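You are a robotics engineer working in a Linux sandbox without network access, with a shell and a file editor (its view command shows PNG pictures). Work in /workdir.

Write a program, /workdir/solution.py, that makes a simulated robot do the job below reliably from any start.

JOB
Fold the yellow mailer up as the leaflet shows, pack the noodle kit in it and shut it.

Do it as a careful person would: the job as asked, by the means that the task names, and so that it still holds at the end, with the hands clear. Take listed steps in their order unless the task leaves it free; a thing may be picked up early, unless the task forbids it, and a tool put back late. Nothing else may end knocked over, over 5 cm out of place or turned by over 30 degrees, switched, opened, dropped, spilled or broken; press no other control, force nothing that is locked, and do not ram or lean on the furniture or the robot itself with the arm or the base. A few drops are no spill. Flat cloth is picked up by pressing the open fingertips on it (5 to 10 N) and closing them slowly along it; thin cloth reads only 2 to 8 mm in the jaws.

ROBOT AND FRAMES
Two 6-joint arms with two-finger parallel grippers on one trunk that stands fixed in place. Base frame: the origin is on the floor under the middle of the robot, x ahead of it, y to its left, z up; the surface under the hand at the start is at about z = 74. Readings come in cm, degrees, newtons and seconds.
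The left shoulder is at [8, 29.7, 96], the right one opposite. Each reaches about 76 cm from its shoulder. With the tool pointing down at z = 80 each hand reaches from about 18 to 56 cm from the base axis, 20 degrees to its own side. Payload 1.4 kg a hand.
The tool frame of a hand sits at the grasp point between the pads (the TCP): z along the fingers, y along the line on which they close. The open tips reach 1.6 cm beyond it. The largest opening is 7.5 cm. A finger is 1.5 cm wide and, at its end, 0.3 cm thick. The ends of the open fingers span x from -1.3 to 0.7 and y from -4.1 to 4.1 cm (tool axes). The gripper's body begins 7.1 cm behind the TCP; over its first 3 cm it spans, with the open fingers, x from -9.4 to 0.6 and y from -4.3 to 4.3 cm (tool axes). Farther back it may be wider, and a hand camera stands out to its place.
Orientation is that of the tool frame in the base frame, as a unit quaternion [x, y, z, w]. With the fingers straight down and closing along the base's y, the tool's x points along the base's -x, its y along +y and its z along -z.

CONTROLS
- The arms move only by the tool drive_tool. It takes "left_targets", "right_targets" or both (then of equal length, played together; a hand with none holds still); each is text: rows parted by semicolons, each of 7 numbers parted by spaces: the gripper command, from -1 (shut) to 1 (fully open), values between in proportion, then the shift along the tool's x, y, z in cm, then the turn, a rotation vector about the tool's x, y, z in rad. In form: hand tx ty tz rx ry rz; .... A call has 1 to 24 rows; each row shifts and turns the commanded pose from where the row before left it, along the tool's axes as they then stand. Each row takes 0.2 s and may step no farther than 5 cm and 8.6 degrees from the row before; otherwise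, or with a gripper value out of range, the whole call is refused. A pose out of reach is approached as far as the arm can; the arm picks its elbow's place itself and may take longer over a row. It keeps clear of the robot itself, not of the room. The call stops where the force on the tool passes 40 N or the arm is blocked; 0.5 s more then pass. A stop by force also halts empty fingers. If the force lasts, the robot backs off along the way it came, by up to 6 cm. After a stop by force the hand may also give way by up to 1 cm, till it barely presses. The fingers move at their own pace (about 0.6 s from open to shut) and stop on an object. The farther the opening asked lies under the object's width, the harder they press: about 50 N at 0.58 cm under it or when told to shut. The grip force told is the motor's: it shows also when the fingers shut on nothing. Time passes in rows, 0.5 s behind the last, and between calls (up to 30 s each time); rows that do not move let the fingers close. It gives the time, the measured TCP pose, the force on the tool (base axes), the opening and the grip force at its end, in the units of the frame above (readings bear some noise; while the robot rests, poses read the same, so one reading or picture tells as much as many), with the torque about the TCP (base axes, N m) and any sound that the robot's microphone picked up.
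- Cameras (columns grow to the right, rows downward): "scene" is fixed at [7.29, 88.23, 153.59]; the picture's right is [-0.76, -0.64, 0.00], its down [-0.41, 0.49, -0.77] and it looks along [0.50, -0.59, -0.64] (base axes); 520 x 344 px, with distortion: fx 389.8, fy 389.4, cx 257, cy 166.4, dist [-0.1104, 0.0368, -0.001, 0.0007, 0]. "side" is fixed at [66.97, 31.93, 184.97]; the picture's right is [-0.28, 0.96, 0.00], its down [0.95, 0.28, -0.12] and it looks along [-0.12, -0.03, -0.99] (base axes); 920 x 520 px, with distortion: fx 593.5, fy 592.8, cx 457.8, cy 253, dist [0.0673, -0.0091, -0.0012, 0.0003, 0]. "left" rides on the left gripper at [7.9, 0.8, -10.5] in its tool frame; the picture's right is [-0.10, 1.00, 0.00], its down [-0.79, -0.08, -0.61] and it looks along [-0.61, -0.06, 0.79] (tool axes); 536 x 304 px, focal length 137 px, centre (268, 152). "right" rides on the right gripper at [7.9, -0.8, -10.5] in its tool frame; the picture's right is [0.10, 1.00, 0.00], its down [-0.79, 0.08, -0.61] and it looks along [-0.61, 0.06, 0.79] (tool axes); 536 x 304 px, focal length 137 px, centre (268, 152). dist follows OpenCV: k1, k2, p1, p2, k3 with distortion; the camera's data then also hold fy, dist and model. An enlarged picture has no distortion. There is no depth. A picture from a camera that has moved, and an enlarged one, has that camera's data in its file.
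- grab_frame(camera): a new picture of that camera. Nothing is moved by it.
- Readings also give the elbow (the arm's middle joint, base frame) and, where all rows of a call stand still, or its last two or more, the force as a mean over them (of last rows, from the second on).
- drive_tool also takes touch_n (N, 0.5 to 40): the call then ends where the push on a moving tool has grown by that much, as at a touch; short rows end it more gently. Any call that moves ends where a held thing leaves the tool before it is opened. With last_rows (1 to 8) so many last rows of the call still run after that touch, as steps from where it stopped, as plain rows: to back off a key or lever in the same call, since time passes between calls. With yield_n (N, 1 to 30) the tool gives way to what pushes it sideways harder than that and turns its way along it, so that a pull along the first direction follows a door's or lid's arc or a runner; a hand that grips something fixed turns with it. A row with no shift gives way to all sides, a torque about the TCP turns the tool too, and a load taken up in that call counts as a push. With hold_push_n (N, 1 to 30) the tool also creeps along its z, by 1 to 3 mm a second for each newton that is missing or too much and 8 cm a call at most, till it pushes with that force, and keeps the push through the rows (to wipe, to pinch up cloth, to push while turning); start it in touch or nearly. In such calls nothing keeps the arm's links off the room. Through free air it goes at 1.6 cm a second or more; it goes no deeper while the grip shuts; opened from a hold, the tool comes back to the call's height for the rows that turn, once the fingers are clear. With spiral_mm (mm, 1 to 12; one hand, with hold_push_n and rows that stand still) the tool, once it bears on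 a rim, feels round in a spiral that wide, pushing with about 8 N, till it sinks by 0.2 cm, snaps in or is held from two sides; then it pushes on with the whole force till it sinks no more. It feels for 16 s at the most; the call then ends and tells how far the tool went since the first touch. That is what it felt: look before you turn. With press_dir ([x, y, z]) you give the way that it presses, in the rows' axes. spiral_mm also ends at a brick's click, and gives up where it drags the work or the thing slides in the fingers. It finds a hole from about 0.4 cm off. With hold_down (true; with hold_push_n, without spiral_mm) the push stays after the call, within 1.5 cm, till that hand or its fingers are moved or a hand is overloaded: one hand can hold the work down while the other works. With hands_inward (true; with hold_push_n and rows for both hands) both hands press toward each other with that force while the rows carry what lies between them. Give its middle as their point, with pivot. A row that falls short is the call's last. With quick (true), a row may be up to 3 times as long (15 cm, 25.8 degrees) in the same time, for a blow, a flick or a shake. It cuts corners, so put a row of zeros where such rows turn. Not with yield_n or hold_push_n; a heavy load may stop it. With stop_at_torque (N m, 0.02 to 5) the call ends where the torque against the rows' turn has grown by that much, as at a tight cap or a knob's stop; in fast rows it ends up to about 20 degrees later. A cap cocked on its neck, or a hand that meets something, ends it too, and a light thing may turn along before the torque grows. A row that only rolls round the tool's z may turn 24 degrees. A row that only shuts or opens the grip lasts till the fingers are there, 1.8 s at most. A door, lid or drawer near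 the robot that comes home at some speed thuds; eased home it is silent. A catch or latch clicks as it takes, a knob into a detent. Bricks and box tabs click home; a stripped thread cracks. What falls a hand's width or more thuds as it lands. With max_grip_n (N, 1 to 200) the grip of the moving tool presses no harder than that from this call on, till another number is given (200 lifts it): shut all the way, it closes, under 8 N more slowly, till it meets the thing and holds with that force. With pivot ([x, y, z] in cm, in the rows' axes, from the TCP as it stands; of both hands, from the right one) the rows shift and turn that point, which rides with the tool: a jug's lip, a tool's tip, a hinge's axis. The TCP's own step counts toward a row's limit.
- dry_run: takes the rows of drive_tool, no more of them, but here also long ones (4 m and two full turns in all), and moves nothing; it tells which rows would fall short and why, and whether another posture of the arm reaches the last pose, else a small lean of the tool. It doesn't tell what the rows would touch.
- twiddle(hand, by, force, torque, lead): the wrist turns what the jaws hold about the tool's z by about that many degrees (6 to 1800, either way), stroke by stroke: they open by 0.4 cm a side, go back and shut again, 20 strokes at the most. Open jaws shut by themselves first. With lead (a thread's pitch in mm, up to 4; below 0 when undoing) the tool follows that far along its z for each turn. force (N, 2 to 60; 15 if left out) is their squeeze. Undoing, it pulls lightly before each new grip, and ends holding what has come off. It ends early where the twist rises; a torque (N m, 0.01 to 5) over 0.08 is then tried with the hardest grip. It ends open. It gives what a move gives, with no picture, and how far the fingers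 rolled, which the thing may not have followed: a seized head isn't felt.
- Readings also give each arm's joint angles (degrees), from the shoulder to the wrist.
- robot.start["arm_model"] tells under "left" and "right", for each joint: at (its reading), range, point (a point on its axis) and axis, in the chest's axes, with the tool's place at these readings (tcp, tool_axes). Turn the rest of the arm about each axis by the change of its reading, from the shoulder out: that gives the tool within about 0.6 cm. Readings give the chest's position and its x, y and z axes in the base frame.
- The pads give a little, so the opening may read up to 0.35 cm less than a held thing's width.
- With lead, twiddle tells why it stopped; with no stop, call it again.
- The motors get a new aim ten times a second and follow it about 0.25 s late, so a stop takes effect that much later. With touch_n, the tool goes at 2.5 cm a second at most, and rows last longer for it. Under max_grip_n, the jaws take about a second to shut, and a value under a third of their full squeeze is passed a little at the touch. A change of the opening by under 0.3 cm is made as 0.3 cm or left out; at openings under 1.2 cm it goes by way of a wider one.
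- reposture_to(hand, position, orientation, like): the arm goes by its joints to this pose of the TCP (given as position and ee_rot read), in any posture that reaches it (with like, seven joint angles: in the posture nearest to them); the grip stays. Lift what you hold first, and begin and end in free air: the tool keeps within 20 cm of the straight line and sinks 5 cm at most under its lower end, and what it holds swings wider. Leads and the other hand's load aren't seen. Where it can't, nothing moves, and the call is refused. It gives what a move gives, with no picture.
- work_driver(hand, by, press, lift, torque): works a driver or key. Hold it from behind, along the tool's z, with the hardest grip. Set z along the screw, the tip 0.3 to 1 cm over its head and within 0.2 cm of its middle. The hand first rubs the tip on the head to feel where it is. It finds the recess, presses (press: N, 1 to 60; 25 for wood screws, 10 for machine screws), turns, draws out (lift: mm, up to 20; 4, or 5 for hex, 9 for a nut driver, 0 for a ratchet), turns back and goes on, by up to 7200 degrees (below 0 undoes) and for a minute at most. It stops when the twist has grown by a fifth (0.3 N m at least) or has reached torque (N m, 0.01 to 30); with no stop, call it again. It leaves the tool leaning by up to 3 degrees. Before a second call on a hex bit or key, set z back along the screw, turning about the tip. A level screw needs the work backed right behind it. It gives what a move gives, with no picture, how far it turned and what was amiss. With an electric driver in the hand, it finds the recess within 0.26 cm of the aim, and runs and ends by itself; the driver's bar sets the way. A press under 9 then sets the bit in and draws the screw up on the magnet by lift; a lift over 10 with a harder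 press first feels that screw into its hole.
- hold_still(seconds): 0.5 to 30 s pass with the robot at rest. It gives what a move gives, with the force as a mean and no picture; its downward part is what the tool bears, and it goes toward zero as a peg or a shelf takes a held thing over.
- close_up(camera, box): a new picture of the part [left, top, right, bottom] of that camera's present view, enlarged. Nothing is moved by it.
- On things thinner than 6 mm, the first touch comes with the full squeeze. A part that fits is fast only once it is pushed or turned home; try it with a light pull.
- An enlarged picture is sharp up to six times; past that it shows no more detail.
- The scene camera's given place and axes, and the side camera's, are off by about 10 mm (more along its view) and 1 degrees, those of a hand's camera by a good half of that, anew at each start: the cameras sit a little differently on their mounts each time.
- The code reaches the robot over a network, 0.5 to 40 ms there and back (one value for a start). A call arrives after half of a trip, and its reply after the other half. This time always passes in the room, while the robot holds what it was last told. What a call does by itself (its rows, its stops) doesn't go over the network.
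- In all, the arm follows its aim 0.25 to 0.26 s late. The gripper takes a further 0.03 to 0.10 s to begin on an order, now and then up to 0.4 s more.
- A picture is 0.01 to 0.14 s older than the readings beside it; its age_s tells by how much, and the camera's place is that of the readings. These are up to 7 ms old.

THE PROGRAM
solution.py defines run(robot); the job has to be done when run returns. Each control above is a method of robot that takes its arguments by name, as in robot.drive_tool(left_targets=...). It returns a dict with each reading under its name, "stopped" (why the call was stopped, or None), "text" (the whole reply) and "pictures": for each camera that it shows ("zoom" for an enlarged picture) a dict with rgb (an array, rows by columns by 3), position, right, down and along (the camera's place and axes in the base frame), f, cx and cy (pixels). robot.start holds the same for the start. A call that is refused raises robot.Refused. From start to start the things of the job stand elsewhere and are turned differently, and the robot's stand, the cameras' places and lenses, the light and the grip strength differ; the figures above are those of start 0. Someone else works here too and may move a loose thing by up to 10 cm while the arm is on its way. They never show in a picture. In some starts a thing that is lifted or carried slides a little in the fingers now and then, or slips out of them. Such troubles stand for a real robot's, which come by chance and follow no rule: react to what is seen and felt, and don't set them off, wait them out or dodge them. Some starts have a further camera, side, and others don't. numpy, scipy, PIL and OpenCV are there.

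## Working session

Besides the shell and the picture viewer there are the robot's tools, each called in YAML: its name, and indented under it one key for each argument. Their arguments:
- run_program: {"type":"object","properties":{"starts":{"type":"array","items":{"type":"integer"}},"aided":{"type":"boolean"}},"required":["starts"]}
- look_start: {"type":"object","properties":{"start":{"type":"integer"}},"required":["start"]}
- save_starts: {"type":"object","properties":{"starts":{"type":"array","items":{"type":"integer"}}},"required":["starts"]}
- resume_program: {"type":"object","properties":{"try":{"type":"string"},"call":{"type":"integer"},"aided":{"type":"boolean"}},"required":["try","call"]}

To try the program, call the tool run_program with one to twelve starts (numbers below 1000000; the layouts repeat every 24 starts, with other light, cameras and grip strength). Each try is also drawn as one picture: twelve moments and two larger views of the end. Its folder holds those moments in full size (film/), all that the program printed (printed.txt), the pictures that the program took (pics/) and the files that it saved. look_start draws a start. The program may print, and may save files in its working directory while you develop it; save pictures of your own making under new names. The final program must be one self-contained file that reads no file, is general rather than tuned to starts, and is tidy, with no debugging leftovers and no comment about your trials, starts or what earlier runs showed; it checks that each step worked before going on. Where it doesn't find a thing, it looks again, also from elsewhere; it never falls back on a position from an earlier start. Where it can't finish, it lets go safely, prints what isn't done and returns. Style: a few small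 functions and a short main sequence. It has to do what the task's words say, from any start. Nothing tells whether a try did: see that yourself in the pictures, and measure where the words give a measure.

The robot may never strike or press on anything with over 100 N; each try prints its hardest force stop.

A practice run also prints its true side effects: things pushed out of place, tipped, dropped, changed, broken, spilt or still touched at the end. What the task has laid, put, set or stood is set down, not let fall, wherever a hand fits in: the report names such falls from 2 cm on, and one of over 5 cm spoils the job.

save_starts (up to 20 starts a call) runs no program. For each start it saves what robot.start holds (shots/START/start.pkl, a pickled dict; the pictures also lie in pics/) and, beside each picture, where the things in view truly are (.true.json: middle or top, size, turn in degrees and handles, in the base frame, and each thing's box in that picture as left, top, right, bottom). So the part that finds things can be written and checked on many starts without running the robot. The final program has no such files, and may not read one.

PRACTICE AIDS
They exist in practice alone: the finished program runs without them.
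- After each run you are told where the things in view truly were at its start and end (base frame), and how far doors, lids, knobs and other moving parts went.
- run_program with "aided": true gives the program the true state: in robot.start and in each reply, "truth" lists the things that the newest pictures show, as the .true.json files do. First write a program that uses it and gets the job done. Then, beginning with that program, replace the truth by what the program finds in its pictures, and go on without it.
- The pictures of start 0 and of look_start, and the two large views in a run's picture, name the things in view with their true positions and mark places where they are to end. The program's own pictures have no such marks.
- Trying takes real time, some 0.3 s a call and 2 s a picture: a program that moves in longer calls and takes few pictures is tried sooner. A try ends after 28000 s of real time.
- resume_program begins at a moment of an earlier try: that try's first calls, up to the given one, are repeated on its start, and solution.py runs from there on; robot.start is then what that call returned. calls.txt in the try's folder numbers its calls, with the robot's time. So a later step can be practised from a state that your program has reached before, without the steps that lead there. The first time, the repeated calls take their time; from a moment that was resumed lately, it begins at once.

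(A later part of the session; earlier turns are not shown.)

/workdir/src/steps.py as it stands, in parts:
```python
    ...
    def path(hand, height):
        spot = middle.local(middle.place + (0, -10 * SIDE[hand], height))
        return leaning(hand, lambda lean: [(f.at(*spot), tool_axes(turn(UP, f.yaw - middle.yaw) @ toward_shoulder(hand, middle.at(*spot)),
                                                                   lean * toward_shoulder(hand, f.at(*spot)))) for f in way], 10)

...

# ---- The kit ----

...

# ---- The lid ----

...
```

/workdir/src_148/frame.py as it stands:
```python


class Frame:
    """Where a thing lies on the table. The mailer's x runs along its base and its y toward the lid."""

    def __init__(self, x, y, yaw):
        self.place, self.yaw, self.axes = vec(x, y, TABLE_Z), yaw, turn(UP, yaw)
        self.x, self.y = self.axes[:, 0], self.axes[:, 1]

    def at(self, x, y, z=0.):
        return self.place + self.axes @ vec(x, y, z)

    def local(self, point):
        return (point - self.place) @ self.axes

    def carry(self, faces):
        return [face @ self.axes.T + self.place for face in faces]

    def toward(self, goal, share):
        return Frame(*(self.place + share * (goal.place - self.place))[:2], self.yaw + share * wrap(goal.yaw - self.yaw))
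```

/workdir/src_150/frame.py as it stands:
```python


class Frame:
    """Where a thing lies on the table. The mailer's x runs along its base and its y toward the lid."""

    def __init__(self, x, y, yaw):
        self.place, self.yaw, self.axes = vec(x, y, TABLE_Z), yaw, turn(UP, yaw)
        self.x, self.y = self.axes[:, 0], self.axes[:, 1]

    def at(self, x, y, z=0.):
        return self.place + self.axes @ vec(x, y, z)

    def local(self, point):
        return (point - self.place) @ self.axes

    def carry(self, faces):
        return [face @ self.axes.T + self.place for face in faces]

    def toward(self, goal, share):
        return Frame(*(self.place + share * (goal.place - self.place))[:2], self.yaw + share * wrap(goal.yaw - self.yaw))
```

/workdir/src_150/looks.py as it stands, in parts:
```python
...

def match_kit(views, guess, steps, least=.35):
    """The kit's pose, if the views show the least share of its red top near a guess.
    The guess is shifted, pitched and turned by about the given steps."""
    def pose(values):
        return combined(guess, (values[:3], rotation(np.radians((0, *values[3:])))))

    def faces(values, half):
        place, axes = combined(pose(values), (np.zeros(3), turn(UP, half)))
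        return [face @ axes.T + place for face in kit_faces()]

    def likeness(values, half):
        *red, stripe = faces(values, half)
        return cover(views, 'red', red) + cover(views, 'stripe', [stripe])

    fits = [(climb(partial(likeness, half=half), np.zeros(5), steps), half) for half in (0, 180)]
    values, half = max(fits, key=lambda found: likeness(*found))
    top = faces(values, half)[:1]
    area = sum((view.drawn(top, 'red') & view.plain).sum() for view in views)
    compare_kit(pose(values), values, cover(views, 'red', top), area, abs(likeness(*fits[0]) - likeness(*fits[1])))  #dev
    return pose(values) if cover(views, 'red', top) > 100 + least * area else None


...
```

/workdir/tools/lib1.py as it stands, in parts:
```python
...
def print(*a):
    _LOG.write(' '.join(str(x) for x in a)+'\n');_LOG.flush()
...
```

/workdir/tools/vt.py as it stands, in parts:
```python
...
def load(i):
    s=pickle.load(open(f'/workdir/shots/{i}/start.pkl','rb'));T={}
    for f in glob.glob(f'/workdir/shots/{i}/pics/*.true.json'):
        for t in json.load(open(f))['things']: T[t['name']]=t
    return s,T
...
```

```bash
cd /workdir && sed -n '1,178p' solution.py
```

```text
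import re
from contextlib import contextmanager, suppress
from functools import partial
from itertools import cycle, islice, product

import cv2
import numpy as np
from scipy.optimize import least_squares, minimize
from scipy.spatial.transform import Rotation

HANDS = ('left', 'right')
UP = np.array([0., 0., 1.])
TABLE_Z = 74.


class Trouble(Exception):
    """A step that could not be done."""


def vec(*values):
    return np.array(values, float)


def unit(v):
    return v / np.linalg.norm(v)


def sin(degrees):
    return np.sin(np.radians(degrees))


def cos(degrees):
    return np.cos(np.radians(degrees))


def wrap(degrees):
    return (degrees + 180) % 360 - 180


def rotation(radians):
    return cv2.Rodrigues(np.asarray(radians, float))[0]


def turn(axis, degrees):
    return rotation(np.radians(degrees) * unit(np.asarray(axis, float)))


def turn_between(first, second):
    """The rotation vector from one orientation to another, in the axes of the first."""
    return Rotation.from_matrix(first.T @ second).as_rotvec()


def other(hand):
    return HANDS[hand == 'left']


def tool_axes(camera_side, lean=(0, 0, 0)):
    """A tool that points down, then leans so that the wrist goes the way of lean, by its length in degrees."""
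    x = unit(vec(camera_side[0], camera_side[1], 0))
    return rotation(np.radians(np.cross(UP, lean))) @ np.stack([x, np.cross(-UP, x), -UP], 1)


# ---- The arm: a pose is (place of the fingertips' end, orientation) ----

SHOULDER = {'left': vec(6, 30, 96), 'right': vec(6, -30, 96)}
UPPER_ARM, FOREARM, ELBOW_BEND, WRIST = 26.4, 25.23, np.radians(13.75), 7.39
WRIST_TO_TIP, TCP_TO_TIP = vec(4.38, 0, 18.25), vec(0, 0, 1.6)
WIDEST = 7.5
JOINT_LOW = np.radians([-140, -88, 33, -88, -88, -118])
JOINT_HIGH = np.radians([140, 118, 175, 88, 88, 118])
JOINT_STIFFNESS = vec(28000, 28000, 28000, 2200, 1800, 1000)


def forward(hand, q):
    """The pose at these joint angles, and how the fingertips move with each joint."""
    swing = rotation(q[0] * UP)
    shoulder = SHOULDER[hand] + 2 * swing[:, 0]
    elbow = shoulder + UPPER_ARM * swing @ vec(np.sin(q[1]), 0, np.cos(q[1]))
    fore = q[1] + q[2] - ELBOW_BEND
    pitch_joint = elbow + FOREARM * swing @ vec(np.sin(fore), 0, np.cos(fore))
    pitched = swing @ rotation([0, q[1:4].sum(), 0])
    wrist = pitch_joint + WRIST * pitched[:, 2]
    axes = pitched @ rotation([q[4], 0, 0]) @ rotation([0, 0, q[5]])
    tip = wrist + axes @ WRIST_TO_TIP
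    points = np.array([SHOULDER[hand], shoulder, elbow, pitch_joint, wrist, wrist])
    hinges = np.array([UP] + 3 * [swing[:, 1]] + [pitched[:, 0], axes[:, 2]])
    return (tip, axes), np.cross(hinges, tip - points)


def joints(hand, pose):
    """The joint angles of a pose; beyond the arm's length the elbow comes out below its range."""
    wrist = pose[0] - pose[1] @ WRIST_TO_TIP - SHOULDER[hand]
    swing = np.arctan2(wrist[1], wrist[0])
    axes = rotation(-swing * UP) @ pose[1]
    pitch = np.arctan2(axes[0, 2], axes[2, 2]) % (2 * np.pi)
    out = np.hypot(*wrist[:2]) - 2 - WRIST * np.sin(pitch)
    up = wrist[2] - WRIST * np.cos(pitch)
    bend = np.arccos(np.clip((out ** 2 + up ** 2 - UPPER_ARM ** 2 - FOREARM ** 2) / (2 * UPPER_ARM * FOREARM), -1, 1))
    lift = np.arctan2(out, up) - np.arctan2(FOREARM * np.sin(bend), UPPER_ARM + FOREARM * np.cos(bend))
    elbow = bend + ELBOW_BEND
    return vec(swing, lift, elbow, pitch - lift - elbow,
               np.arcsin(np.clip(-axes[1, 2], -1, 1)), np.arctan2(axes[1, 0], axes[1, 1]))


REST_RATES = {hand: forward(hand, joints(hand, (SHOULDER[hand] + (24, 0, -6), tool_axes((-1, 0)))))[1] for hand in HANDS}


def slack(hand, pose):
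    """Degrees by which the pose keeps off the nearest joint limit."""
    q = joints(hand, pose)
    return np.degrees(min((q - JOINT_LOW).min(), (JOINT_HIGH - q).min()))


def nearest_reach(hand, pose):
    """The pose itself or, where a joint would pass its limit, one that turns the tool as little as keeps the fingertips there."""
    if slack(hand, pose) > 3:
        return pose

    def misses(q):
        tip, axes = forward(hand, q)[0]
        return np.r_[tip - pose[0], 2 * turn_between(axes, pose[1])]

    start = np.clip(joints(hand, pose), JOINT_LOW + .06, JOINT_HIGH - .06)
    return forward(hand, least_squares(misses, start, bounds=(JOINT_LOW + .05, JOINT_HIGH - .05)).x)[0]


def corrected(hand, pose, errors):
    """Where a pose that the motors tell truly lies. The errors are six of the joints and a shift of the fingertips."""
    tip, axes = forward(hand, joints(hand, pose) + errors[:6])[0]
    return tip + errors[6:9] - errors[:6] @ REST_RATES[hand], axes


def for_motors(hand, pose, errors):
    """The pose to ask of the motors."""
    tip = pose[0] - errors[6:9] + errors[:6] @ REST_RATES[hand]
    q = joints(hand, (tip, pose[1]))
    reached, axes = forward(hand, q - errors[:6])[0]
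    return nearest_reach(hand, (reached + tip - forward(hand, q)[0][0], axes))


def loaded(hand, pose, force):
    """The aim with which the soft arm stands at a pose while it exerts a force there."""
    q = joints(hand, pose)
    return forward(hand, q + forward(hand, q)[1] @ force / JOINT_STIFFNESS)[0]


def lifted(pose, height):
    return pose[0] + height * UP, pose[1]


def backed(pose, depth):
    return pose[0] - depth * pose[1][:, 2], pose[1]


def swung(pose, point, axis, degrees):
    spin = turn(axis, degrees)
    return point + spin @ (pose[0] - point), spin @ pose[1]


def relative(pose, base):
    return (pose[0] - base[0]) @ base[1], base[1].T @ pose[1]


def combined(base, pose):
    return base[0] + base[1] @ pose[0], base[1] @ pose[1]


def blend(first, second, share):
    return (first[0] + share * (second[0] - first[0]),
            first[1] @ rotation(share * turn_between(first[1], second[1])))


def row_text(first, second):
    grip = np.clip(2 * second[2] / WIDEST - 1, -1, 1)
    shift = first[1].T @ (second[0] - second[1] @ TCP_TO_TIP - first[0]) + TCP_TO_TIP
    return ' '.join('%.5f' % v for v in (grip, *shift, *turn_between(first[1], second[1])))
```

```bash
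cd /workdir && sed -n '396,670p' solution.py
```

```text
KIT_LENGTH, KIT_WIDTH, KIT_HEIGHT, KIT_STRIPE = 17., 5.6, 3.8, .25


def kit_faces():
    """The red of the kit's top and long sides and the pale stripe on its top, each running anticlockwise as seen from outside."""
    x, y, z = KIT_LENGTH / 2, KIT_WIDTH / 2, KIT_HEIGHT
    near, low = KIT_STRIPE * KIT_WIDTH - y, KIT_STRIPE * KIT_HEIGHT
    return [rim_points(np.array(corners)) for corners in (
        [(-x, near, z), (x, near, z), (x, y, z), (-x, y, z)],
        [(-x, -y, low), (x, -y, low), (x, -y, z), (-x, -y, z)], [(x, y, low), (-x, y, low), (-x, y, z), (x, y, z)],
        [(-x, -y, z), (x, -y, z), (x, near, z), (-x, near, z)])]


class View:
    """A picture with its camera."""

    def __init__(self, name, picture, reading, errors):
        self.name, self.picture, self.reading = name, picture, reading
        self.correct(errors)
        self.rgb = cv2.GaussianBlur(picture['rgb'].astype(np.float32), (0, 0), .7)
        red, green, blue = np.moveaxis(self.rgb + 2, 2, 0)
        self.yellow = (green > 1.7 * blue) & (red < 1.8 * green) & (green > 25)
        printed = ((red > 1.6 * green) & (green < 1.7 * blue) & (red > 35)).astype(np.uint8)
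        printed = cv2.morphologyEx(printed, cv2.MORPH_CLOSE, np.ones((3, 3)))
        self.red = np.zeros(printed.shape, np.uint8)
        for patch in cv2.findContours(printed, cv2.RETR_EXTERNAL, cv2.CHAIN_APPROX_SIMPLE)[0]:
            cv2.fillConvexPoly(self.red, cv2.convexHull(patch), 1)
        self.red = self.red > 0
        light, slope = blue / np.percentile(blue, 85), np.hypot(*np.gradient(np.log(red + green + 16)))
        self.plain = (light > .3) | self.yellow | self.red
        pale = np.clip(2.5 * light - .8, 0, 1) * ~(self.yellow | self.red)
        lettered = cv2.blur(pale * np.clip(slope / .04, 0, 1), (3, 3))
        proof = {'yellow': 1.6 * self.yellow - .6 * self.plain, 'red': self.red - .6 * (pale + self.yellow), 'stripe': 2 * lettered - .5}
        self.proof = {colour: image.astype(np.float32) for colour, image in proof.items()}
        inner = cv2.erode(self.yellow.astype(np.uint8), np.ones((3, 3))) > 0
        grain = np.median(slope[inner]) if inner.any() else 1
        self.relief = inner * (np.clip((slope - grain) / (grain + .025), 0, 1) - .25)

    def correct(self, errors):
        """Puts the camera where it truly is; the last six errors are those of its mount."""
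        place, axes = vec(*self.picture['position']), np.stack([self.picture[key] for key in ('right', 'down', 'along')], 1)
        if self.name in HANDS:
            tip, tool = corrected(self.name, self.reading, errors)
            spin = tool @ self.reading[1].T
            place, axes = tip + spin @ (place - self.reading[0]), spin @ axes
        self.place, self.axes = place + axes @ errors[9:12], axes @ rotation(errors[12:])

    def pixels(self, points):
        picture = self.picture
        local = (points - self.place) @ self.axes
        x, y = np.moveaxis(np.clip(local[..., :2] / np.maximum(local[..., 2:], .5), -9, 9), -1, 0)
        k1, k2, p1, p2, _ = picture.get('dist', np.zeros(5))
        square = np.minimum(x * x + y * y, 2)
        scale = 1 + k1 * square + k2 * square ** 2
        x, y = x * scale + 2 * p1 * x * y + p2 * (square + 2 * x * x), y * scale + 2 * p2 * x * y + p1 * (square + 2 * y * y)
        return np.stack([picture['cx'] - .5 + picture['f'] * x, picture['cy'] - .5 + picture.get('fy', picture['f']) * y], -1)

    def sample(self, image, pixels):
        """An image's values at pixels given as a table; 0 outside the picture."""
        return cv2.remap(image.astype(np.float32), pixels.astype(np.float32), None, cv2.INTER_LINEAR)

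    def drawn(self, faces, colour):
        """The pixels that the faces cover; the kit's show from outside only."""
        mask = np.zeros(self.yellow.shape, np.uint8)
        for face in faces:
            corners = np.round(16 * self.pixels(face)).astype(np.int32)
            if colour == 'yellow' or cv2.contourArea(corners, oriented=True) < 0:
                cv2.fillPoly(mask, [corners], 1, shift=4)
        return mask

    def inner_edges(self, faces):
        """How well the rims of the faces that are in sight fall on changes of shade within the yellow."""
        rims = np.zeros(self.yellow.shape, np.uint8)
        for face in sorted(faces, key=lambda face: -np.linalg.norm(face.mean(0) - self.place)):
            corners = [np.round(16 * self.pixels(face)).astype(np.int32)]
            cv2.fillPoly(rims, corners, 0, shift=4)
            cv2.polylines(rims, corners, True, 1, 2, shift=4)
        return self.relief[rims > 0].sum()

    def outline(self, faces, colour, reach):
        """Looks for the colour's edge across the faces' silhouette. Gives the numbers of the points that have one,
        their normals and where it lies, and how many points should have one."""
        rims = [self.pixels(face) for face in faces]
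        points = np.concatenate(rims)
        along = np.concatenate([np.roll(rim, -1, 0) - np.roll(rim, 1, 0) for rim in rims])
        normals = along[:, ::-1] * (1, -1) / (np.linalg.norm(along, axis=1, keepdims=True) + 1e-9)
        across = lambda offsets: points[:, None] + normals[:, None] * offsets[:, None]
        covered = self.sample(self.drawn(faces, colour), across(vec(-3.5, -2, 2, 3.5))).reshape(-1, 2, 2).mean(2)
        normals *= np.sign(covered[:, :1] - covered[:, 1:])
        silhouette = np.abs(covered[:, 0] - covered[:, 1]) > .9
        offsets = np.arange(-reach - 2, reach + 2.1, .5)
        tint = self.rgb @ {'yellow': vec(0, 1, -1), 'red': vec(1, -1.3, 0)}[colour]
        proof, tint = (self.sample(image, across(offsets)) for image in (self.proof[colour], tint))
        drop = np.clip(tint[:, 3:-5] - tint[:, 5:-3], 0, None) * (proof[:, :-8] > .4) * (proof[:, 8:] < -.3)
        offsets = offsets[4:-4]
        peak = offsets[np.argmax(drop / (1 + (offsets / reach) ** 2), 1)]
        weight = drop ** 2 * (np.abs(offsets - peak[:, None]) < 1.6)
        found = np.flatnonzero(silhouette & (weight.sum(1) > 0))
        shift = weight[found] @ offsets / weight[found].sum(1)
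        in_sight = self.sample(self.plain, across(np.arange(-3., 4))).min(1) > .5
        return found, normals[found], points[found] + shift[:, None] * normals[found], (silhouette & in_sight).sum()


def fit(views, colour, arrange, guess, spread, reaches=(14, 9, 5, 3, 3)):
    """Finds the values with which the silhouettes of the faces that arrange gives lie on the colour's edges.
    Gives the values and the share of the silhouettes that agrees."""
    guess = values = vec(*guess)
    for reach in reaches:
        faces = arrange(values)
        edges = [view.outline(faces, colour, reach) for view in views]

        def misses(trial):
            points = np.concatenate(arrange(trial))
            return np.concatenate([((view.pixels(points[found]) - spots) * normals).sum(1)
                                   for view, (found, normals, spots, _) in zip(views, edges)])

        def costs(trial):
            miss, scale = misses(trial), reach / 4
            return np.r_[np.sign(miss) * scale * np.sqrt(np.log1p((miss / scale) ** 2)), (trial - guess) / spread]

        values = least_squares(costs, values, x_scale=spread, max_nfev=6).x
    return values, (np.abs(misses(values)) < 1.8).sum() / max(30, sum(edge[3] for edge in edges))


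def search(views, colour, faces, xs, ys, yaws):
    """The best of a grid of frames for the faces, by how much of them falls on their colour."""
    points = np.concatenate([face.mean(0) + share * (face[start::2 * len(faces) // 4 + 1] - face.mean(0)) for face in faces
                             for start, share in ((0, .9), (4, .5))])
    places = np.array([(x, y, TABLE_Z) for x in xs for y in ys])
    scores = [sum(view.sample(view.proof[colour], view.pixels(places[:, None] + points @ turn(UP, yaw).T)).mean(1)
                  for view in views) for yaw in yaws]
    yaw, place = np.unravel_index(np.argmax(scores), np.shape(scores))
    return Frame(*places[place, :2], yaws[yaw])


def cover(views, colour, faces):
    """Grows with each pixel of their colour that the faces cover and falls with each of another."""
    return sum(cv2.sumElems(view.proof[colour] * view.drawn(faces, colour))[0] for view in views)


def climb(score, guess, steps):
    """The values near a guess that score best."""
    values = vec(*guess)
    for size in (1, .5, .2):
        simplex = np.vstack([values, values + size * np.diag(steps)])
        values = minimize(lambda v: -score(v), values, method='Nelder-Mead', options=dict(initial_simplex=simplex, xatol=.03, fatol=3)).x
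    return values


ARM_SPREAD = np.r_[np.radians([1, 1, 1, 4, 2, 2]), .3, .3, .3, .8, .5, .9, np.radians([.5, .5, .5])]
SCENE_SPREAD = np.r_[1, 1, 2, np.radians([1, 1, 1])]


def fit_errors(views, frame):
    """Finds the errors of both arms and their cameras and of the scene camera from views of the flat blank.
    Gives them, the blank's frame and the share of its silhouettes that agrees."""
    flat = mailer_faces({})

    def errors(values):
        return {'left': values[3:18], 'right': values[18:33], 'scene': np.r_[np.zeros(9), values[33:]]}

    def arrange(values):
        for view in views:
            view.correct(errors(values)[view.name])
        return Frame(*values[:3]).carry(flat)

    spread = np.r_[9, 9, 20, ARM_SPREAD, ARM_SPREAD, SCENE_SPREAD] / 6
    values, share = fit(views, 'yellow', arrange, np.r_[frame.place[:2], frame.yaw, np.zeros(36)], spread, (25, 18, 12, 8, 5, 4))
    return errors(values), Frame(*values[:3]), share


# ---- Looking ----

OVER_LID = 27.
SWINGS = 0, 30, 15


def toward_shoulder(hand, point):
    return unit((SHOULDER[hand] - point) * (1, 1, 0))


def leaning(hand, poses_at, least=0):
    """The poses at the least lean of the tool with which the hand reaches all of them, or comes nearest to it."""
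    return poses_at(max(range(least, 61, 5), key=lambda lean: min(16, *(slack(hand, pose) for pose in poses_at(lean)))))


def take_view(arms, camera):
    picture = arms.call('grab_frame', camera=camera)['pictures'][camera]
    return View(camera, picture, arms.reading(camera) if camera in HANDS else None, arms.errors[camera])


def stand_by(arms, hands=HANDS, swing=0):
    """Takes hands aside, to where their cameras look in on the work."""
    def pose(side):
        out = vec(-sin(swing), -side * cos(swing), 0)
        return vec(45, 0, TABLE_Z + 19) + 23 * out, tool_axes(turn(UP, -20 * side) @ out, 40 * out), WIDEST

    poses = {hand: pose(SIDE[hand]) for hand in hands if np.linalg.norm(arms.aim(hand)[0] - pose(SIDE[hand])[0]) > .5}
    if poses:
        arms.travel(poses, OVER_LID)
    for hand in poses:
        if np.linalg.norm(arms.lag(hand)) > .6:
            arms.command_afresh(hand)


def survey_poses(hand, target, count=12):
    """Poses from which a hand's camera sees a place, as unlike in their joints as can be."""
    dice, side, poses = np.random.default_rng(0), -SIDE[hand], []
    for x, y, z, roll, lean, way in dice.uniform((30, -10, 10, 0, 0, 0), (47, 24, 16, 360, 62, 360), (4000, 6)):
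        tip, axes = vec(x, side * y, TABLE_Z + z), tool_axes((cos(roll), sin(roll)), lean * vec(cos(way), sin(way), 0))
        camera, gaze, wrist = tip + axes @ (7.9, 0, -12.1), axes @ (-.61, 0, .79), tip - axes @ WRIST_TO_TIP
        if (camera[2] > TABLE_Z + 14 and gaze[2] < -.35 and gaze @ unit(target - camera) > .6 and wrist[0] > 24
                and side * wrist[1] > -8 and slack(hand, (tip, axes)) > 8):
            poses.append((tip, axes))
    angles, chosen = np.array([joints(hand, pose) for pose in poses]), [0]
    while len(chosen) < count:
        chosen.append(np.linalg.norm(angles[:, None] - angles[chosen], axis=2).min(1).argmax())
    return [poses[k] for k in sorted(chosen, key=lambda k: angles[k, 5])]


def search_mailer(views, folds):
    return search(views, 'yellow', mailer_faces(folds), np.arange(26, 67, 2.5), np.arange(-25, 51, 2.5), range(0, 360, 10))


def calibrate(arms):
    """Looks at the flat blank from many poses, which tells the errors of the arms and cameras. Gives the blank's frame."""
    for swing in SWINGS:
        stand_by(arms, swing=swing)
        views = [take_view(arms, camera) for camera in ('scene', *HANDS)]
        frame = search_mailer(views, {})
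        for hand in HANDS:
            arms.travel({other(hand): (vec(25, 42 * SIDE[hand], TABLE_Z + 18), tool_axes((-1, 0)))}, 14)
            for pose in survey_poses(hand, frame.at(0, 6)):
                arms.travel({hand: pose}, 13)
                views.append(take_view(arms, hand))
        errors, frame, share = fit_errors(views, search_mailer(views, {}))
        if share > .75:
            arms.errors = errors
            return frame
    raise Trouble('the flat mailer was not found')


class Mailer:
    """Where the mailer lies and how far its creases are folded."""

    def __init__(self, arms, frame):
        self.arms, self.frame, self.folds = arms, frame, {}

    def look(self, expected=None, hands=HANDS):
        """Finds the mailer anew; expected tells of the creases that have been worked on since the last look."""
        for swing in SWINGS:
            stand_by(self.arms, hands, swing)
            views = [take_view(self.arms, camera) for camera in ('scene', *hands)]
            if (self.match(views, self.frame, expected or {})
                    or self.match(views, search_mailer(views, {**self.folds, **(expected or {})}), expected or {})):
                return self.frame
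        raise Trouble('the mailer is not to be made out')

    def match(self, views, frame, expected):
        folds = {**self.folds, **expected}

        def faces(place, changes):
            return Frame(*place).carry(mailer_faces({**folds, **changes}))

        def likeness(name, angle):
            shape = faces(place, {name: angle})
            return (cover(views, 'yellow', shape) + 2 * sum(view.inner_edges(shape) for view in views)
                    - (1 if 'wing' in name else 5) * min(30, abs(angle - expected[name])))

        place = *frame.place[:2], frame.yaw
        for _ in range(2):
            for name in expected:
                folds[name] = max(range(-30, 116, 5), key=lambda angle: likeness(name, angle))
            place = climb(lambda trial: cover(views, 'yellow', faces(trial, {})), place, (1.5, 1.5, 6))
        values, share = fit(views, 'yellow', lambda v: Frame(*v[:3]).carry(mailer_faces(dict(zip(folds, v[3:])))),
```

```bash
cd /workdir && sed -n '732,872p' solution.py
```

```text
FLAT_HOME, HOME, KIT_REST = Frame(41, 1, 2), Frame(42, 0, -90), Frame(67, -25, 185)


def let_go(arms, hands=HANDS):
    """Opens the jaws on whatever they hold and draws back the hands that are down."""
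    for hand in hands:
        pose = arms.pose(hand)
        if np.linalg.norm(pose[0][:2] - HOME.place[:2]) < 22 or pose[0][2] < TABLE_Z + 10:
            with suppress(Trouble):
                arms.move(hand, [(*pose, min(WIDEST, 2 * arms.width(hand) + 2)), pose, pose, pose, lifted(backed(pose, 7), 3)], step=2)


@contextmanager
def drawing_back(arms, hand):
    """In trouble this hand goes first, while the other still holds the mailer."""
    try:
        yield
    except Trouble:
        let_go(arms, [hand])
        raise


@contextmanager
def holding_down(arms, hand, pose, force, height, aside=(0, 0, 0)):
    """The shut fingertips press on a place meanwhile. They come down and leave a little aside of it."""
    arms.gap[hand] = 0
    arms.travel({hand: (pose[0] + aside + 2 * UP, pose[1])}, height)
    touch = arms.feel_down({hand: lifted(pose, 1)})[hand]
    arms.move(hand, [loaded(hand, touch, -force * UP)], step=1)
    with drawing_back(arms, other(hand)):
        yield
    arms.move(hand, [lifted(touch, .5), lifted(touch, 6), (touch[0] + aside + 10 * UP, touch[1])])


def shut_on_card(arms, hand, poses):
    arms.move(hand, [*poses, (*poses[-1], 0), poses[-1], poses[-1]], max_grip_n=25)
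    if not .04 < arms.width(hand) < .5:
        raise Trouble('the jaws did not get the card')


def pinch(arms, hand, poses, depth, height, gap):
    """Comes down over an upright panel and shuts the jaws on it at the last of the poses."""
    arms.gap[hand] = gap
    arms.travel({hand: backed(poses[0], depth)}, height)
    shut_on_card(arms, hand, poses)


def release(arms, hand, pose):
    arms.move(hand, [pose, (*lifted(pose, .2), 3), lifted(pose, .2), lifted(pose, 8)], step=2)


@contextmanager
def holding_wall(mailer, hand, lean=0):
    """Pinches the front wall, slides the mailer to where both hands reach all of it, and bears down meanwhile."""
    def grip(f):
        out = SIDE[hand] * f.x
        return f.at(5 * SIDE[hand], -6.6 + 3 * sin(lean), 3), tool_axes(out, 18 * out + lean * f.y)

    arms, start = mailer.arms, mailer.frame
    entry = grip(start)[0] - .6 * start.y, grip(start)[1]
    pinch(arms, hand, [entry, grip(start)], 6, OVER_LID if start.local(arms.aim(hand)[0])[1] > 0 else 12, 4.6)
    legs = 2 + int(abs(wrap(start.yaw - HOME.yaw)) / 15)
    arms.move(hand, [lifted(grip(start.toward(HOME, share)), .15) for share in np.linspace(0, 1, legs)], step=1.5)
    arms.move(hand, [loaded(hand, grip(HOME), -12 * UP)], step=1)
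    mailer.frame = HOME
    with drawing_back(arms, other(hand)):
        yield mailer.look(hands=[other(hand)])
    release(arms, hand, grip(HOME))


def bring_home(mailer):
    """Slides the tray back if it has strayed. Gives its frame."""
    f = mailer.frame
    if np.linalg.norm(f.place - HOME.place) > 3.5 or abs(wrap(f.yaw - HOME.yaw)) > 10:
        with holding_wall(mailer, 'left' if f.place[1] > 0 else 'right'):
            pass
        mailer.look()
    return mailer.frame


def drag_blank(arms, start, goal):
    """Draws the flat blank over the table by a fingertip of each hand."""
    middle, way = start.toward(goal, .5), [start.toward(goal, share) for share in np.linspace(0, 1, 7)]

    def path(hand, height):
        spot = middle.local(middle.place + (0, -10 * SIDE[hand], height))
        return leaning(hand, lambda lean: [(f.at(*spot), tool_axes(turn(UP, f.yaw - middle.yaw) @ toward_shoulder(hand, middle.at(*spot)),
                                                                   lean * toward_shoulder(hand, f.at(*spot)))) for f in way], 10)

    arms.gap.update(left=0, right=0)
    arms.travel({hand: lifted(path(hand, 0)[0], 2) for hand in HANDS}, 8)
    touch = arms.feel_down({hand: lifted(path(hand, 0)[0], 1) for hand in HANDS})
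    paths = {hand: path(hand, touch[hand][0][2] - TABLE_Z) for hand in HANDS}
    arms.move_both({hand: [loaded(hand, pose, -7 * UP) for pose in paths[hand]] for hand in HANDS}, step=1.5)
    with suppress(Trouble):
        for _ in range(3):
            short = {hand: (paths[hand][-1][0] - arms.pose(hand)[0]) * (1, 1, 0) for hand in HANDS}
            arms.move_both({hand: [(arms.aim(hand)[0] + short[hand], arms.aim(hand)[1])] for hand in HANDS}, step=1)
    arms.move_both({hand: [arms.pose(hand), lifted(arms.pose(hand), 5)] for hand in HANDS}, step=1.5)


def place_blank(mailer):
    """Brings the blank before the robot with its lid to the left, on a track that keeps the lid clear of all else."""
    def track(yaw):
        return Frame(*FLAT_HOME.place[:2] + (np.interp(yaw, (30, 60), (0, 8)), .5 * max(0, -100 - yaw)), yaw)

    for _ in range(12):
        f = mailer.look()
        yaw = wrap(f.yaw)
        off, askew = np.linalg.norm(track(yaw).place - f.place), yaw - FLAT_HOME.yaw
        if off < 2 and abs(askew) < 6:
            return
        goal = track(yaw if off > 8 else yaw - np.clip(askew + 3 * np.sign(askew), -45, 45))
        drag_blank(mailer.arms, f, f.toward(goal, min(1, 20 / max(1, off))))
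    raise Trouble('the blank would not slide into place')


# ---- Folding the tray ----

class Crease:
    """A crease on the table and the way that its panel swings."""

    def __init__(self, place, inward):
        self.place, self.inward = place, inward
        self.along = np.cross(UP, inward)
        self.along *= -np.sign(self.along[0])

    def at(self, radius, angle):
        return self.place + radius * (sin(angle) * UP - cos(angle) * self.inward)

    def angle(self, point):
        return np.degrees(np.arctan2((point - self.place)[2], (self.place - point) @ self.inward))

    def axes(self, lean, tilt=15):
        """A tool whose jaws close across the crease and that leans outward and a little toward the robot."""
        return tool_axes(self.along, -lean * self.inward) @ turn((0, 1, 0), -tilt)


WALL, BASE, LID = 6.2, 13.2, 24.7
PRIES = cycle([(45, 3, 2.5, 0), (45, 3, 3, .3), (60, 8, 2.8, .15), (75, 5, 2.8, .45)])
```

```bash
cd /workdir && grep -l 'left the tool' runs/*/log.txt | wc -l; for f in $(grep -l 'kit has slipped\|thud' runs/1[2-5]*/log.txt); do echo "## $f"; grep -E 'slipped|thud' $f | cut -c1-220 | head -4; done; ls -d runs/14[6-9]* runs/150* | tr '\n' ' '; grep -n 'dev' src/steps.py src/looks.py src/vision.py | cut -c1-170 | grep -i kit
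```

```text
15
## runs/136_start0/log.txt
  trouble in the noodle kit is not packed the noodle kit slipped out
  !#661  heard: thud
  !#666  heard: thud
## runs/146_start18/log.txt
  trouble, kit goes back: the noodle kit has slipped
## runs/146_start32/log.txt
  trouble, kit goes back: the noodle kit has slipped
## runs/147_start32/log.txt
  trouble, kit goes back: the noodle kit has slipped
## runs/149_start31/log.txt
  trouble, kit goes back: the noodle kit has slipped
## runs/149_start49/log.txt
  trouble, kit goes back: the noodle kit has slipped
runs/146_start14 runs/146_start16 runs/146_start18 runs/146_start25 runs/146_start26 runs/146_start27 runs/146_start28 runs/146_start30 runs/146_start31 runs/146_start32 runs/146_start33 runs/146_start34 runs/147_start16 runs/147_start17 runs/147_start26 runs/147_start29 runs/147_start31 runs/147_start32 runs/147_start33 runs/147_start35 runs/147_start36 runs/147_start37 runs/147_start39 runs/147_start43 runs/148_start20 runs/148_start21 runs/148_start22 runs/148_start23 runs/148_start38 runs/148_start40 runs/148_start41 runs/148_start42 runs/148_start48 runs/148_start49 runs/148_start51 runs/148_start52 runs/149_start20 runs/149_start22 runs/149_start23 runs/149_start26 runs/149_start31 runs/149_start36 runs/149_start37 runs/149_start38 runs/149_start41 runs/149_start42 runs/149_start48 runs/149_start49 runs/150_start0 runs/150_start11 runs/150_start13 runs/150_start15 runs/150_start17 runs/150_start19 runs/150_start22 runs/150_start3 runs/150_start36 runs/150_start38 runs/150_start5 runs/150_start9 src/steps.py:402:    angles(arms, 'kit gripped', hands=['right'])  #dev
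src/steps.py:467:    angles(arms, 'kit over', hands=['right']);true_kit(arms)  #dev
src/steps.py:496:        angles(arms, 'kit centred', hands=['right']);true_kit(arms)  #dev
src/steps.py:507:        note('  trouble, kit goes back:', trouble)  #dev
src/steps.py:511:    angles(arms, 'kit in', hands=['right']);true_kit(arms)  #dev
src/looks.py:134:    compare_kit(pose(values), values, cover(views, 'red', top), area, abs(likeness(*fits[0]) - likeness(*fits[1])))  #dev
```

```bash
cd /workdir && cat tools/ed.py tools/logs.sh; grep -E '^==' runs/149_start*/log.txt | grep -E 'left side|right side' | head -30; python3 - <<'E'
import json,glob
f=sorted(glob.glob('/workdir/shots/*/*.true.json')+glob.glob('/workdir/shots/*/pics/*.true.json'))[0]
d=json.load(open(f))
for t in (d if isinstance(d,list) else d.get('things',[])):
    if 'kit' in t['name']: print(t)
E
```

```text
def sub(path,a,b):
    path='/workdir/src/'+path+'.py' if '.' not in path else path
    s=open(path).read();assert s.count(a)==1,(path,s.count(a),a);open(path,'w').write(s.replace(a,b))
def between(path,a,b,new):
    path='/workdir/src/'+path+'.py' if '.' not in path else path
    s=open(path).read();i=s.index(a);j=s.index(b,i) if b else len(s);open(path,'w').write(s[:i]+new+s[j:])
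#!/bin/bash
# usage: logs.sh run [grep pattern]
cd /workdir; for D in runs/$1_*; do echo "### $D"; grep -E "${2:-.}" $D/log.txt | cut -c1-${W:-200}; grep -v '^$' $D/printed.txt | tail -3; done
runs/149_start20/log.txt:== left side @422 t=810
runs/149_start20/log.txt:== right side @474 t=880
runs/149_start22/log.txt:== left side @435 t=817
runs/149_start22/log.txt:== right side @487 t=884
runs/149_start23/log.txt:== left side @533 t=957
runs/149_start23/log.txt:== right side @585 t=1024
runs/149_start26/log.txt:== left side @444 t=816
runs/149_start26/log.txt:== right side @497 t=884
runs/149_start31/log.txt:== left side @452 t=837
runs/149_start31/log.txt:== right side @506 t=906
runs/149_start36/log.txt:== left side @427 t=793
runs/149_start36/log.txt:== right side @479 t=861
runs/149_start37/log.txt:== left side @407 t=778
runs/149_start37/log.txt:== right side @463 t=850
runs/149_start38/log.txt:== left side @482 t=893
runs/149_start38/log.txt:== right side @542 t=964
runs/149_start41/log.txt:== left side @424 t=802
runs/149_start41/log.txt:== right side @480 t=872
runs/149_start42/log.txt:== left side @469 t=872
runs/149_start42/log.txt:== right side @523 t=942
runs/149_start48/log.txt:== left side @481 t=918
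runs/149_start48/log.txt:== right side @533 t=986
runs/149_start49/log.txt:== left side @403 t=760
runs/149_start49/log.txt:== right side @459 t=829
{'name': 'noodle kit', 'centre': [71.5, -6.4, 75.9], 'size': [17.0, 5.6, 3.8], 'yaw': 150.0, 'tilt': 0, 'foot_top_z': [74.0, 77.8]}
```

```bash
cd /workdir && cp -r src src_152 && python3 - <<'E'
import sys;sys.path.insert(0,'tools')
from ed import *
print(open('src/looks.py').read()[open('src/looks.py').read().index('def match_kit'):])
s=open('src/steps.py').read();print(s[s.index('# ---- The kit'):s.index('# ---- The lid')])
E
grep -n "class Frame" -A22 src/frame.py; sed -n '/^FLAT_HOME/,+2p' src/*.py
```

```text
def match_kit(views, guess, steps, least=.35):
    """The kit's pose, if the views show the least share of its red top near a guess.
    The guess is shifted, pitched and turned by about the given steps."""
    def pose(values):
        return combined(guess, (values[:3], rotation(np.radians((0, *values[3:])))))

    def faces(values, half):
        place, axes = combined(pose(values), (np.zeros(3), turn(UP, half)))
        return [face @ axes.T + place for face in kit_faces()]

    def likeness(values, half):
        *red, stripe = faces(values, half)
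        return cover(views, 'red', red) + cover(views, 'stripe', [stripe])

    fits = [(climb(partial(likeness, half=half), np.zeros(5), steps), half) for half in (0, 180)]
    values, half = max(fits, key=lambda found: likeness(*found))
    top = faces(values, half)[:1]
    area = sum((view.drawn(top, 'red') & view.plain).sum() for view in views)
    compare_kit(pose(values), values, cover(views, 'red', top), area, abs(likeness(*fits[0]) - likeness(*fits[1])))  #dev
    return pose(values) if cover(views, 'red', top) > 100 + least * area else None


def look_at_kit(arms, spot):
    """Looks at a place from two sides with the right hand."""
    views = []
    for swing, height in (40, OVER_LID), (-40, 12):
        side = turn(UP, swing) @ toward_shoulder('right', spot)
        poses_at = lambda lean: [backed((spot + 2 * UP, tool_axes(side, 12 * side + lean * toward_shoulder('right', spot))), 16)]
        arms.travel({'right': leaning('right', poses_at)[0]}, height)
        views.append(take_view(arms, 'right'))
    return views


def spot_kit(views, middle, span):
    """The kit's frame, if the views show it lying within a span of a place."""
    near = search(views, 'red', kit_faces()[:1], *(at + np.arange(-span, span, 1.5) for at in middle[:2]), range(0, 180, 12))
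    kit = match_kit(views, (near.at(0, KIT_STRIPE * KIT_WIDTH / 2), near.axes), (2, 2, 0, 0, 10))
    return kit and Frame(*kit[0][:2], np.degrees(np.arctan2(kit[1][1, 0], kit[1][0, 0])))


def find_kit(arms, spot):
    """Finds the kit from close by: near the place where it should be, or else anywhere on the table."""
    for place in (spot, vec(45, -25, TABLE_Z), vec(65, -22, TABLE_Z), vec(38, -5, TABLE_Z)):
        views = look_at_kit(arms, place)
        kit = spot_kit(views, place, 15) or spot_kit(views + [take_view(arms, 'scene'), take_view(arms, 'left')], (52, -10), 33)
        for _ in range(3):
            if kit is None:
                break
            if np.linalg.norm(kit.place - place) < 6:
                return kit
            place = kit.place
            kit = spot_kit(look_at_kit(arms, place), place, 15)
    raise Trouble('the noodle kit was not found')

# ---- The kit ----

def kit_grip(kit, tilt):
    """The jaws close across the kit; the tool leans toward the kit's own x."""
    return kit.at(0, 0, 1.3), tool_axes(kit.x, tilt * kit.x)


def plan_kit_grip(kit, goal):
    """The kit, named from its better end, and the tool's tilt with which the right hand takes it to a goal; or None."""
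    ends = sorted((Frame(*kit.place[:2], kit.yaw + half) for half in (0, 180)), key=lambda end: -end.x @ goal.x)
    for end, tilt in product(ends, (25, 35, 40)):
        way = [kit_grip(end.toward(goal, share), tilt) for share in np.linspace(0, 1, 5)]
        if min(slack('right', pose) for pose in way + [lifted(way[0], 7), lifted(way[-1], 7)]) > 6:
            return end, tilt
    return None


def draw_kit(arms, kit):
    """Draws a kit that is out of the jaws' reach nearer, by a fingertip on the far side of its nearer end."""
    toward = toward_shoulder('right', kit.place)
    spot = kit.at(4.5 * np.sign(kit.x @ toward), -1.8 * kit.y @ toward, KIT_HEIGHT)
    pose = leaning('right', lambda lean: [(spot + height * UP, tool_axes(np.cross(UP, toward), lean * toward)) for height in (0, 3)], 40)[0]
    arms.gap['right'] = 0
    arms.travel({'right': lifted(pose, 2)}, 8)
    tip, axes = arms.feel_down({'right': lifted(pose, 1)})['right']
    arms.move('right', [loaded('right', (tip + way * toward, axes), -7 * UP) for way in np.arange(0, 10.1, .5)])
    angles(arms, 'drawn', hands=['right'])  #dev
    arms.move('right', [arms.pose('right'), lifted(arms.pose('right'), 8)])


def holds_kit(arms):
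    return KIT_HEIGHT - .5 < arms.width('right') < KIT_WIDTH + .6


def shut_on_kit(arms, grip):
    """Lowers the open jaws round the kit and shuts them gently. Tells whether they hold it."""
    if not arms.lower('right', grip):
        return False
    arms.move('right', [grip, (*grip, 0), grip, grip], step=2, max_grip_n=12)
    angles(arms, 'kit gripped', hands=['right'])  #dev
    return holds_kit(arms)


def grip_kit(arms, spot, goal):
    """Finds the kit and takes it in the right hand. Gives its frame and the tool's tilt."""
    for _ in range(6):
        kit = find_kit(arms, spot)
        spot, plan = kit.place, plan_kit_grip(kit, goal)
        if plan is None:
            draw_kit(arms, kit)
            spot = spot + 10 * toward_shoulder('right', spot)
            continue
        grip = kit_grip(*plan)
        arms.gap['right'] = WIDEST
        arms.travel({'right': lifted(grip, 5)}, 10)
        if shut_on_kit(arms, grip):
            return plan
        leave_kit(arms)
    raise Trouble('the noodle kit could not be gripped')


def leave_kit(arms):
    pose = arms.aim('right')
    arms.move('right', [pose, (*lifted(pose, .1), WIDEST), lifted(pose, .1), lifted(pose, 10.5)], step=1.5)


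def carry_kit(arms, kit, tilt, goal, height):
    arms.move('right', [lifted(kit_grip(kit.toward(goal, share), tilt), height) for share in np.linspace(0, 1, 5)], step=2)


def set_kit_aside(arms):
    """Clears the table for the blank. The kit is carried just above the table."""
    kit, tilt = grip_kit(arms, vec(50, -15, TABLE_Z), KIT_REST)
    carry_kit(arms, kit, tilt, KIT_REST, .9)
    arms.lower('right', kit_grip(KIT_REST, tilt))
    leave_kit(arms)


def kit_is_aside(arms):
    return np.linalg.norm(find_kit(arms, KIT_REST.place).place - KIT_REST.place) < 5


def seen_hold(arms, hold):
    """The tool's pose in the frame of the held kit, which may have slid a little in the jaws."""
    guess = combined(arms.pose('right'), relative((np.zeros(3), np.eye(3)), hold))
    kit = holds_kit(arms) and match_kit([take_view(arms, 'right')], guess, (1, 0, 1, 8, 0), .2)
    if not kit or np.linalg.norm(kit[0] - guess[0]) > 3 or kit[1][:, 2] @ guess[1][:, 2] < cos(15):
        raise Trouble('the noodle kit has slipped')
    return relative(arms.pose('right'), kit)


def lower_into_tray(mailer, hold):
    """Takes the held kit in over the right side and down, with an eye on both the kit and the mailer."""
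    def held_at(along, height):
        f = mailer.frame
        return combined((f.at(along, -.3, height), turn(f.x, 8) @ f.axes), seen)

    arms, seen = mailer.arms, hold
    for along in (24, -.4, -.4):
        mailer.look(hands=['left'])
        arms.move('right', [lifted(arms.aim('right'), max(0, TABLE_Z + 8 - arms.aim('right')[0][2])), held_at(along, 8.3)], step=2)
        seen = seen_hold(arms, hold)
    if not arms.lower('right', held_at(-.4, 1.5)):
        raise Trouble('the noodle kit does not go in')
    angles(arms, 'kit over', hands=['right']);true_kit(arms)  #dev
    seen_hold(arms, hold)
    arms.lower('right', held_at(-.4, .3))


def seen_in_tray(mailer):
    """The kit's place in the mailer's frame, if it is seen to lie in the tray."""
    arms, f = mailer.arms, mailer.look()
    for lean in (4, 18):
        arms.travel({'right': (f.at(0, -1.5, 13), tool_axes(f.x, lean * f.x - 10 * f.y))}, OVER_LID)
        kit = match_kit([take_view(arms, 'right')], (f.at(0, -.5), f.axes), (1, 1.5, 1, 8, 6))
        if kit and (np.abs(f.local(kit[0])) < (2.5, 4.5, 1.6)).all():
            return tuple(f.local(kit[0])[:2])
    return None


def centre_kit(mailer):
    """Shifts a kit that lies toward one side of the tray to the middle, so that a wing can pass either end."""
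    def grip(along, height):
        kit = Frame(*f.at(along, place[1])[:2], f.yaw)
        return lifted(swung(kit_grip(kit, 25), kit.place, f.x, 8), height)

    arms, place, f = mailer.arms, seen_in_tray(mailer), mailer.frame
    if place and abs(place[0]) > .5:
        arms.move('right', [grip(place[0], 7)])
        if shut_on_kit(arms, grip(place[0], .3)):
            arms.move('right', [grip(place[0], 1.2), grip(0, 1.2)], step=.5)
            arms.lower('right', grip(0, .3))
        leave_kit(arms)
        angles(arms, 'kit centred', hands=['right']);true_kit(arms)  #dev


def pack_kit(mailer):
    arms, f = mailer.arms, bring_home(mailer)
    beside = Frame(*f.at(24, -1)[:2], f.yaw)
    kit, tilt = grip_kit(arms, KIT_REST.place, beside)
    carry_kit(arms, kit, tilt, beside, .9 if np.linalg.norm(kit.place - f.place) > 18 else 8)
    try:
        lower_into_tray(mailer, relative(kit_grip(kit, tilt), (kit.place, kit.axes)))
    except Trouble as trouble:
        note('  trouble, kit goes back:', trouble)  #dev
        arms.travel({'right': lifted(kit_grip(beside, tilt), 8)}, 15 if f.local(arms.aim('right')[0])[0] < 20 else 0)
        arms.lower('right', kit_grip(beside, tilt))
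    leave_kit(arms)
    angles(arms, 'kit in', hands=['right']);true_kit(arms)  #dev
    centre_kit(mailer)


def kit_is_packed(mailer):
    place = seen_in_tray(mailer)
    stand_by(mailer.arms)
    return place is not None



3:class Frame:
4-    """Where a thing lies on the table. The mailer's x runs along its base and its y toward the lid."""
5-
6-    def __init__(self, x, y, yaw):
7-        self.place, self.yaw, self.axes = vec(x, y, TABLE_Z), yaw, turn(UP, yaw)
8-        self.x, self.y = self.axes[:, 0], self.axes[:, 1]
9-
10-    def at(self, x, y, z=0.):
11-        return self.place + self.axes @ vec(x, y, z)
12-
13-    def local(self, point):
14-        return (point - self.place) @ self.axes
15-
16-    def carry(self, faces):
17-        return [face @ self.axes.T + self.place for face in faces]
18-
19-    def toward(self, goal, share):
20-        return Frame(*(self.place + share * (goal.place - self.place))[:2], self.yaw + share * wrap(goal.yaw - self.yaw))
FLAT_HOME, HOME, KIT_REST = Frame(41, 1, 2), Frame(42, 0, -90), Frame(67, -25, 185)
```

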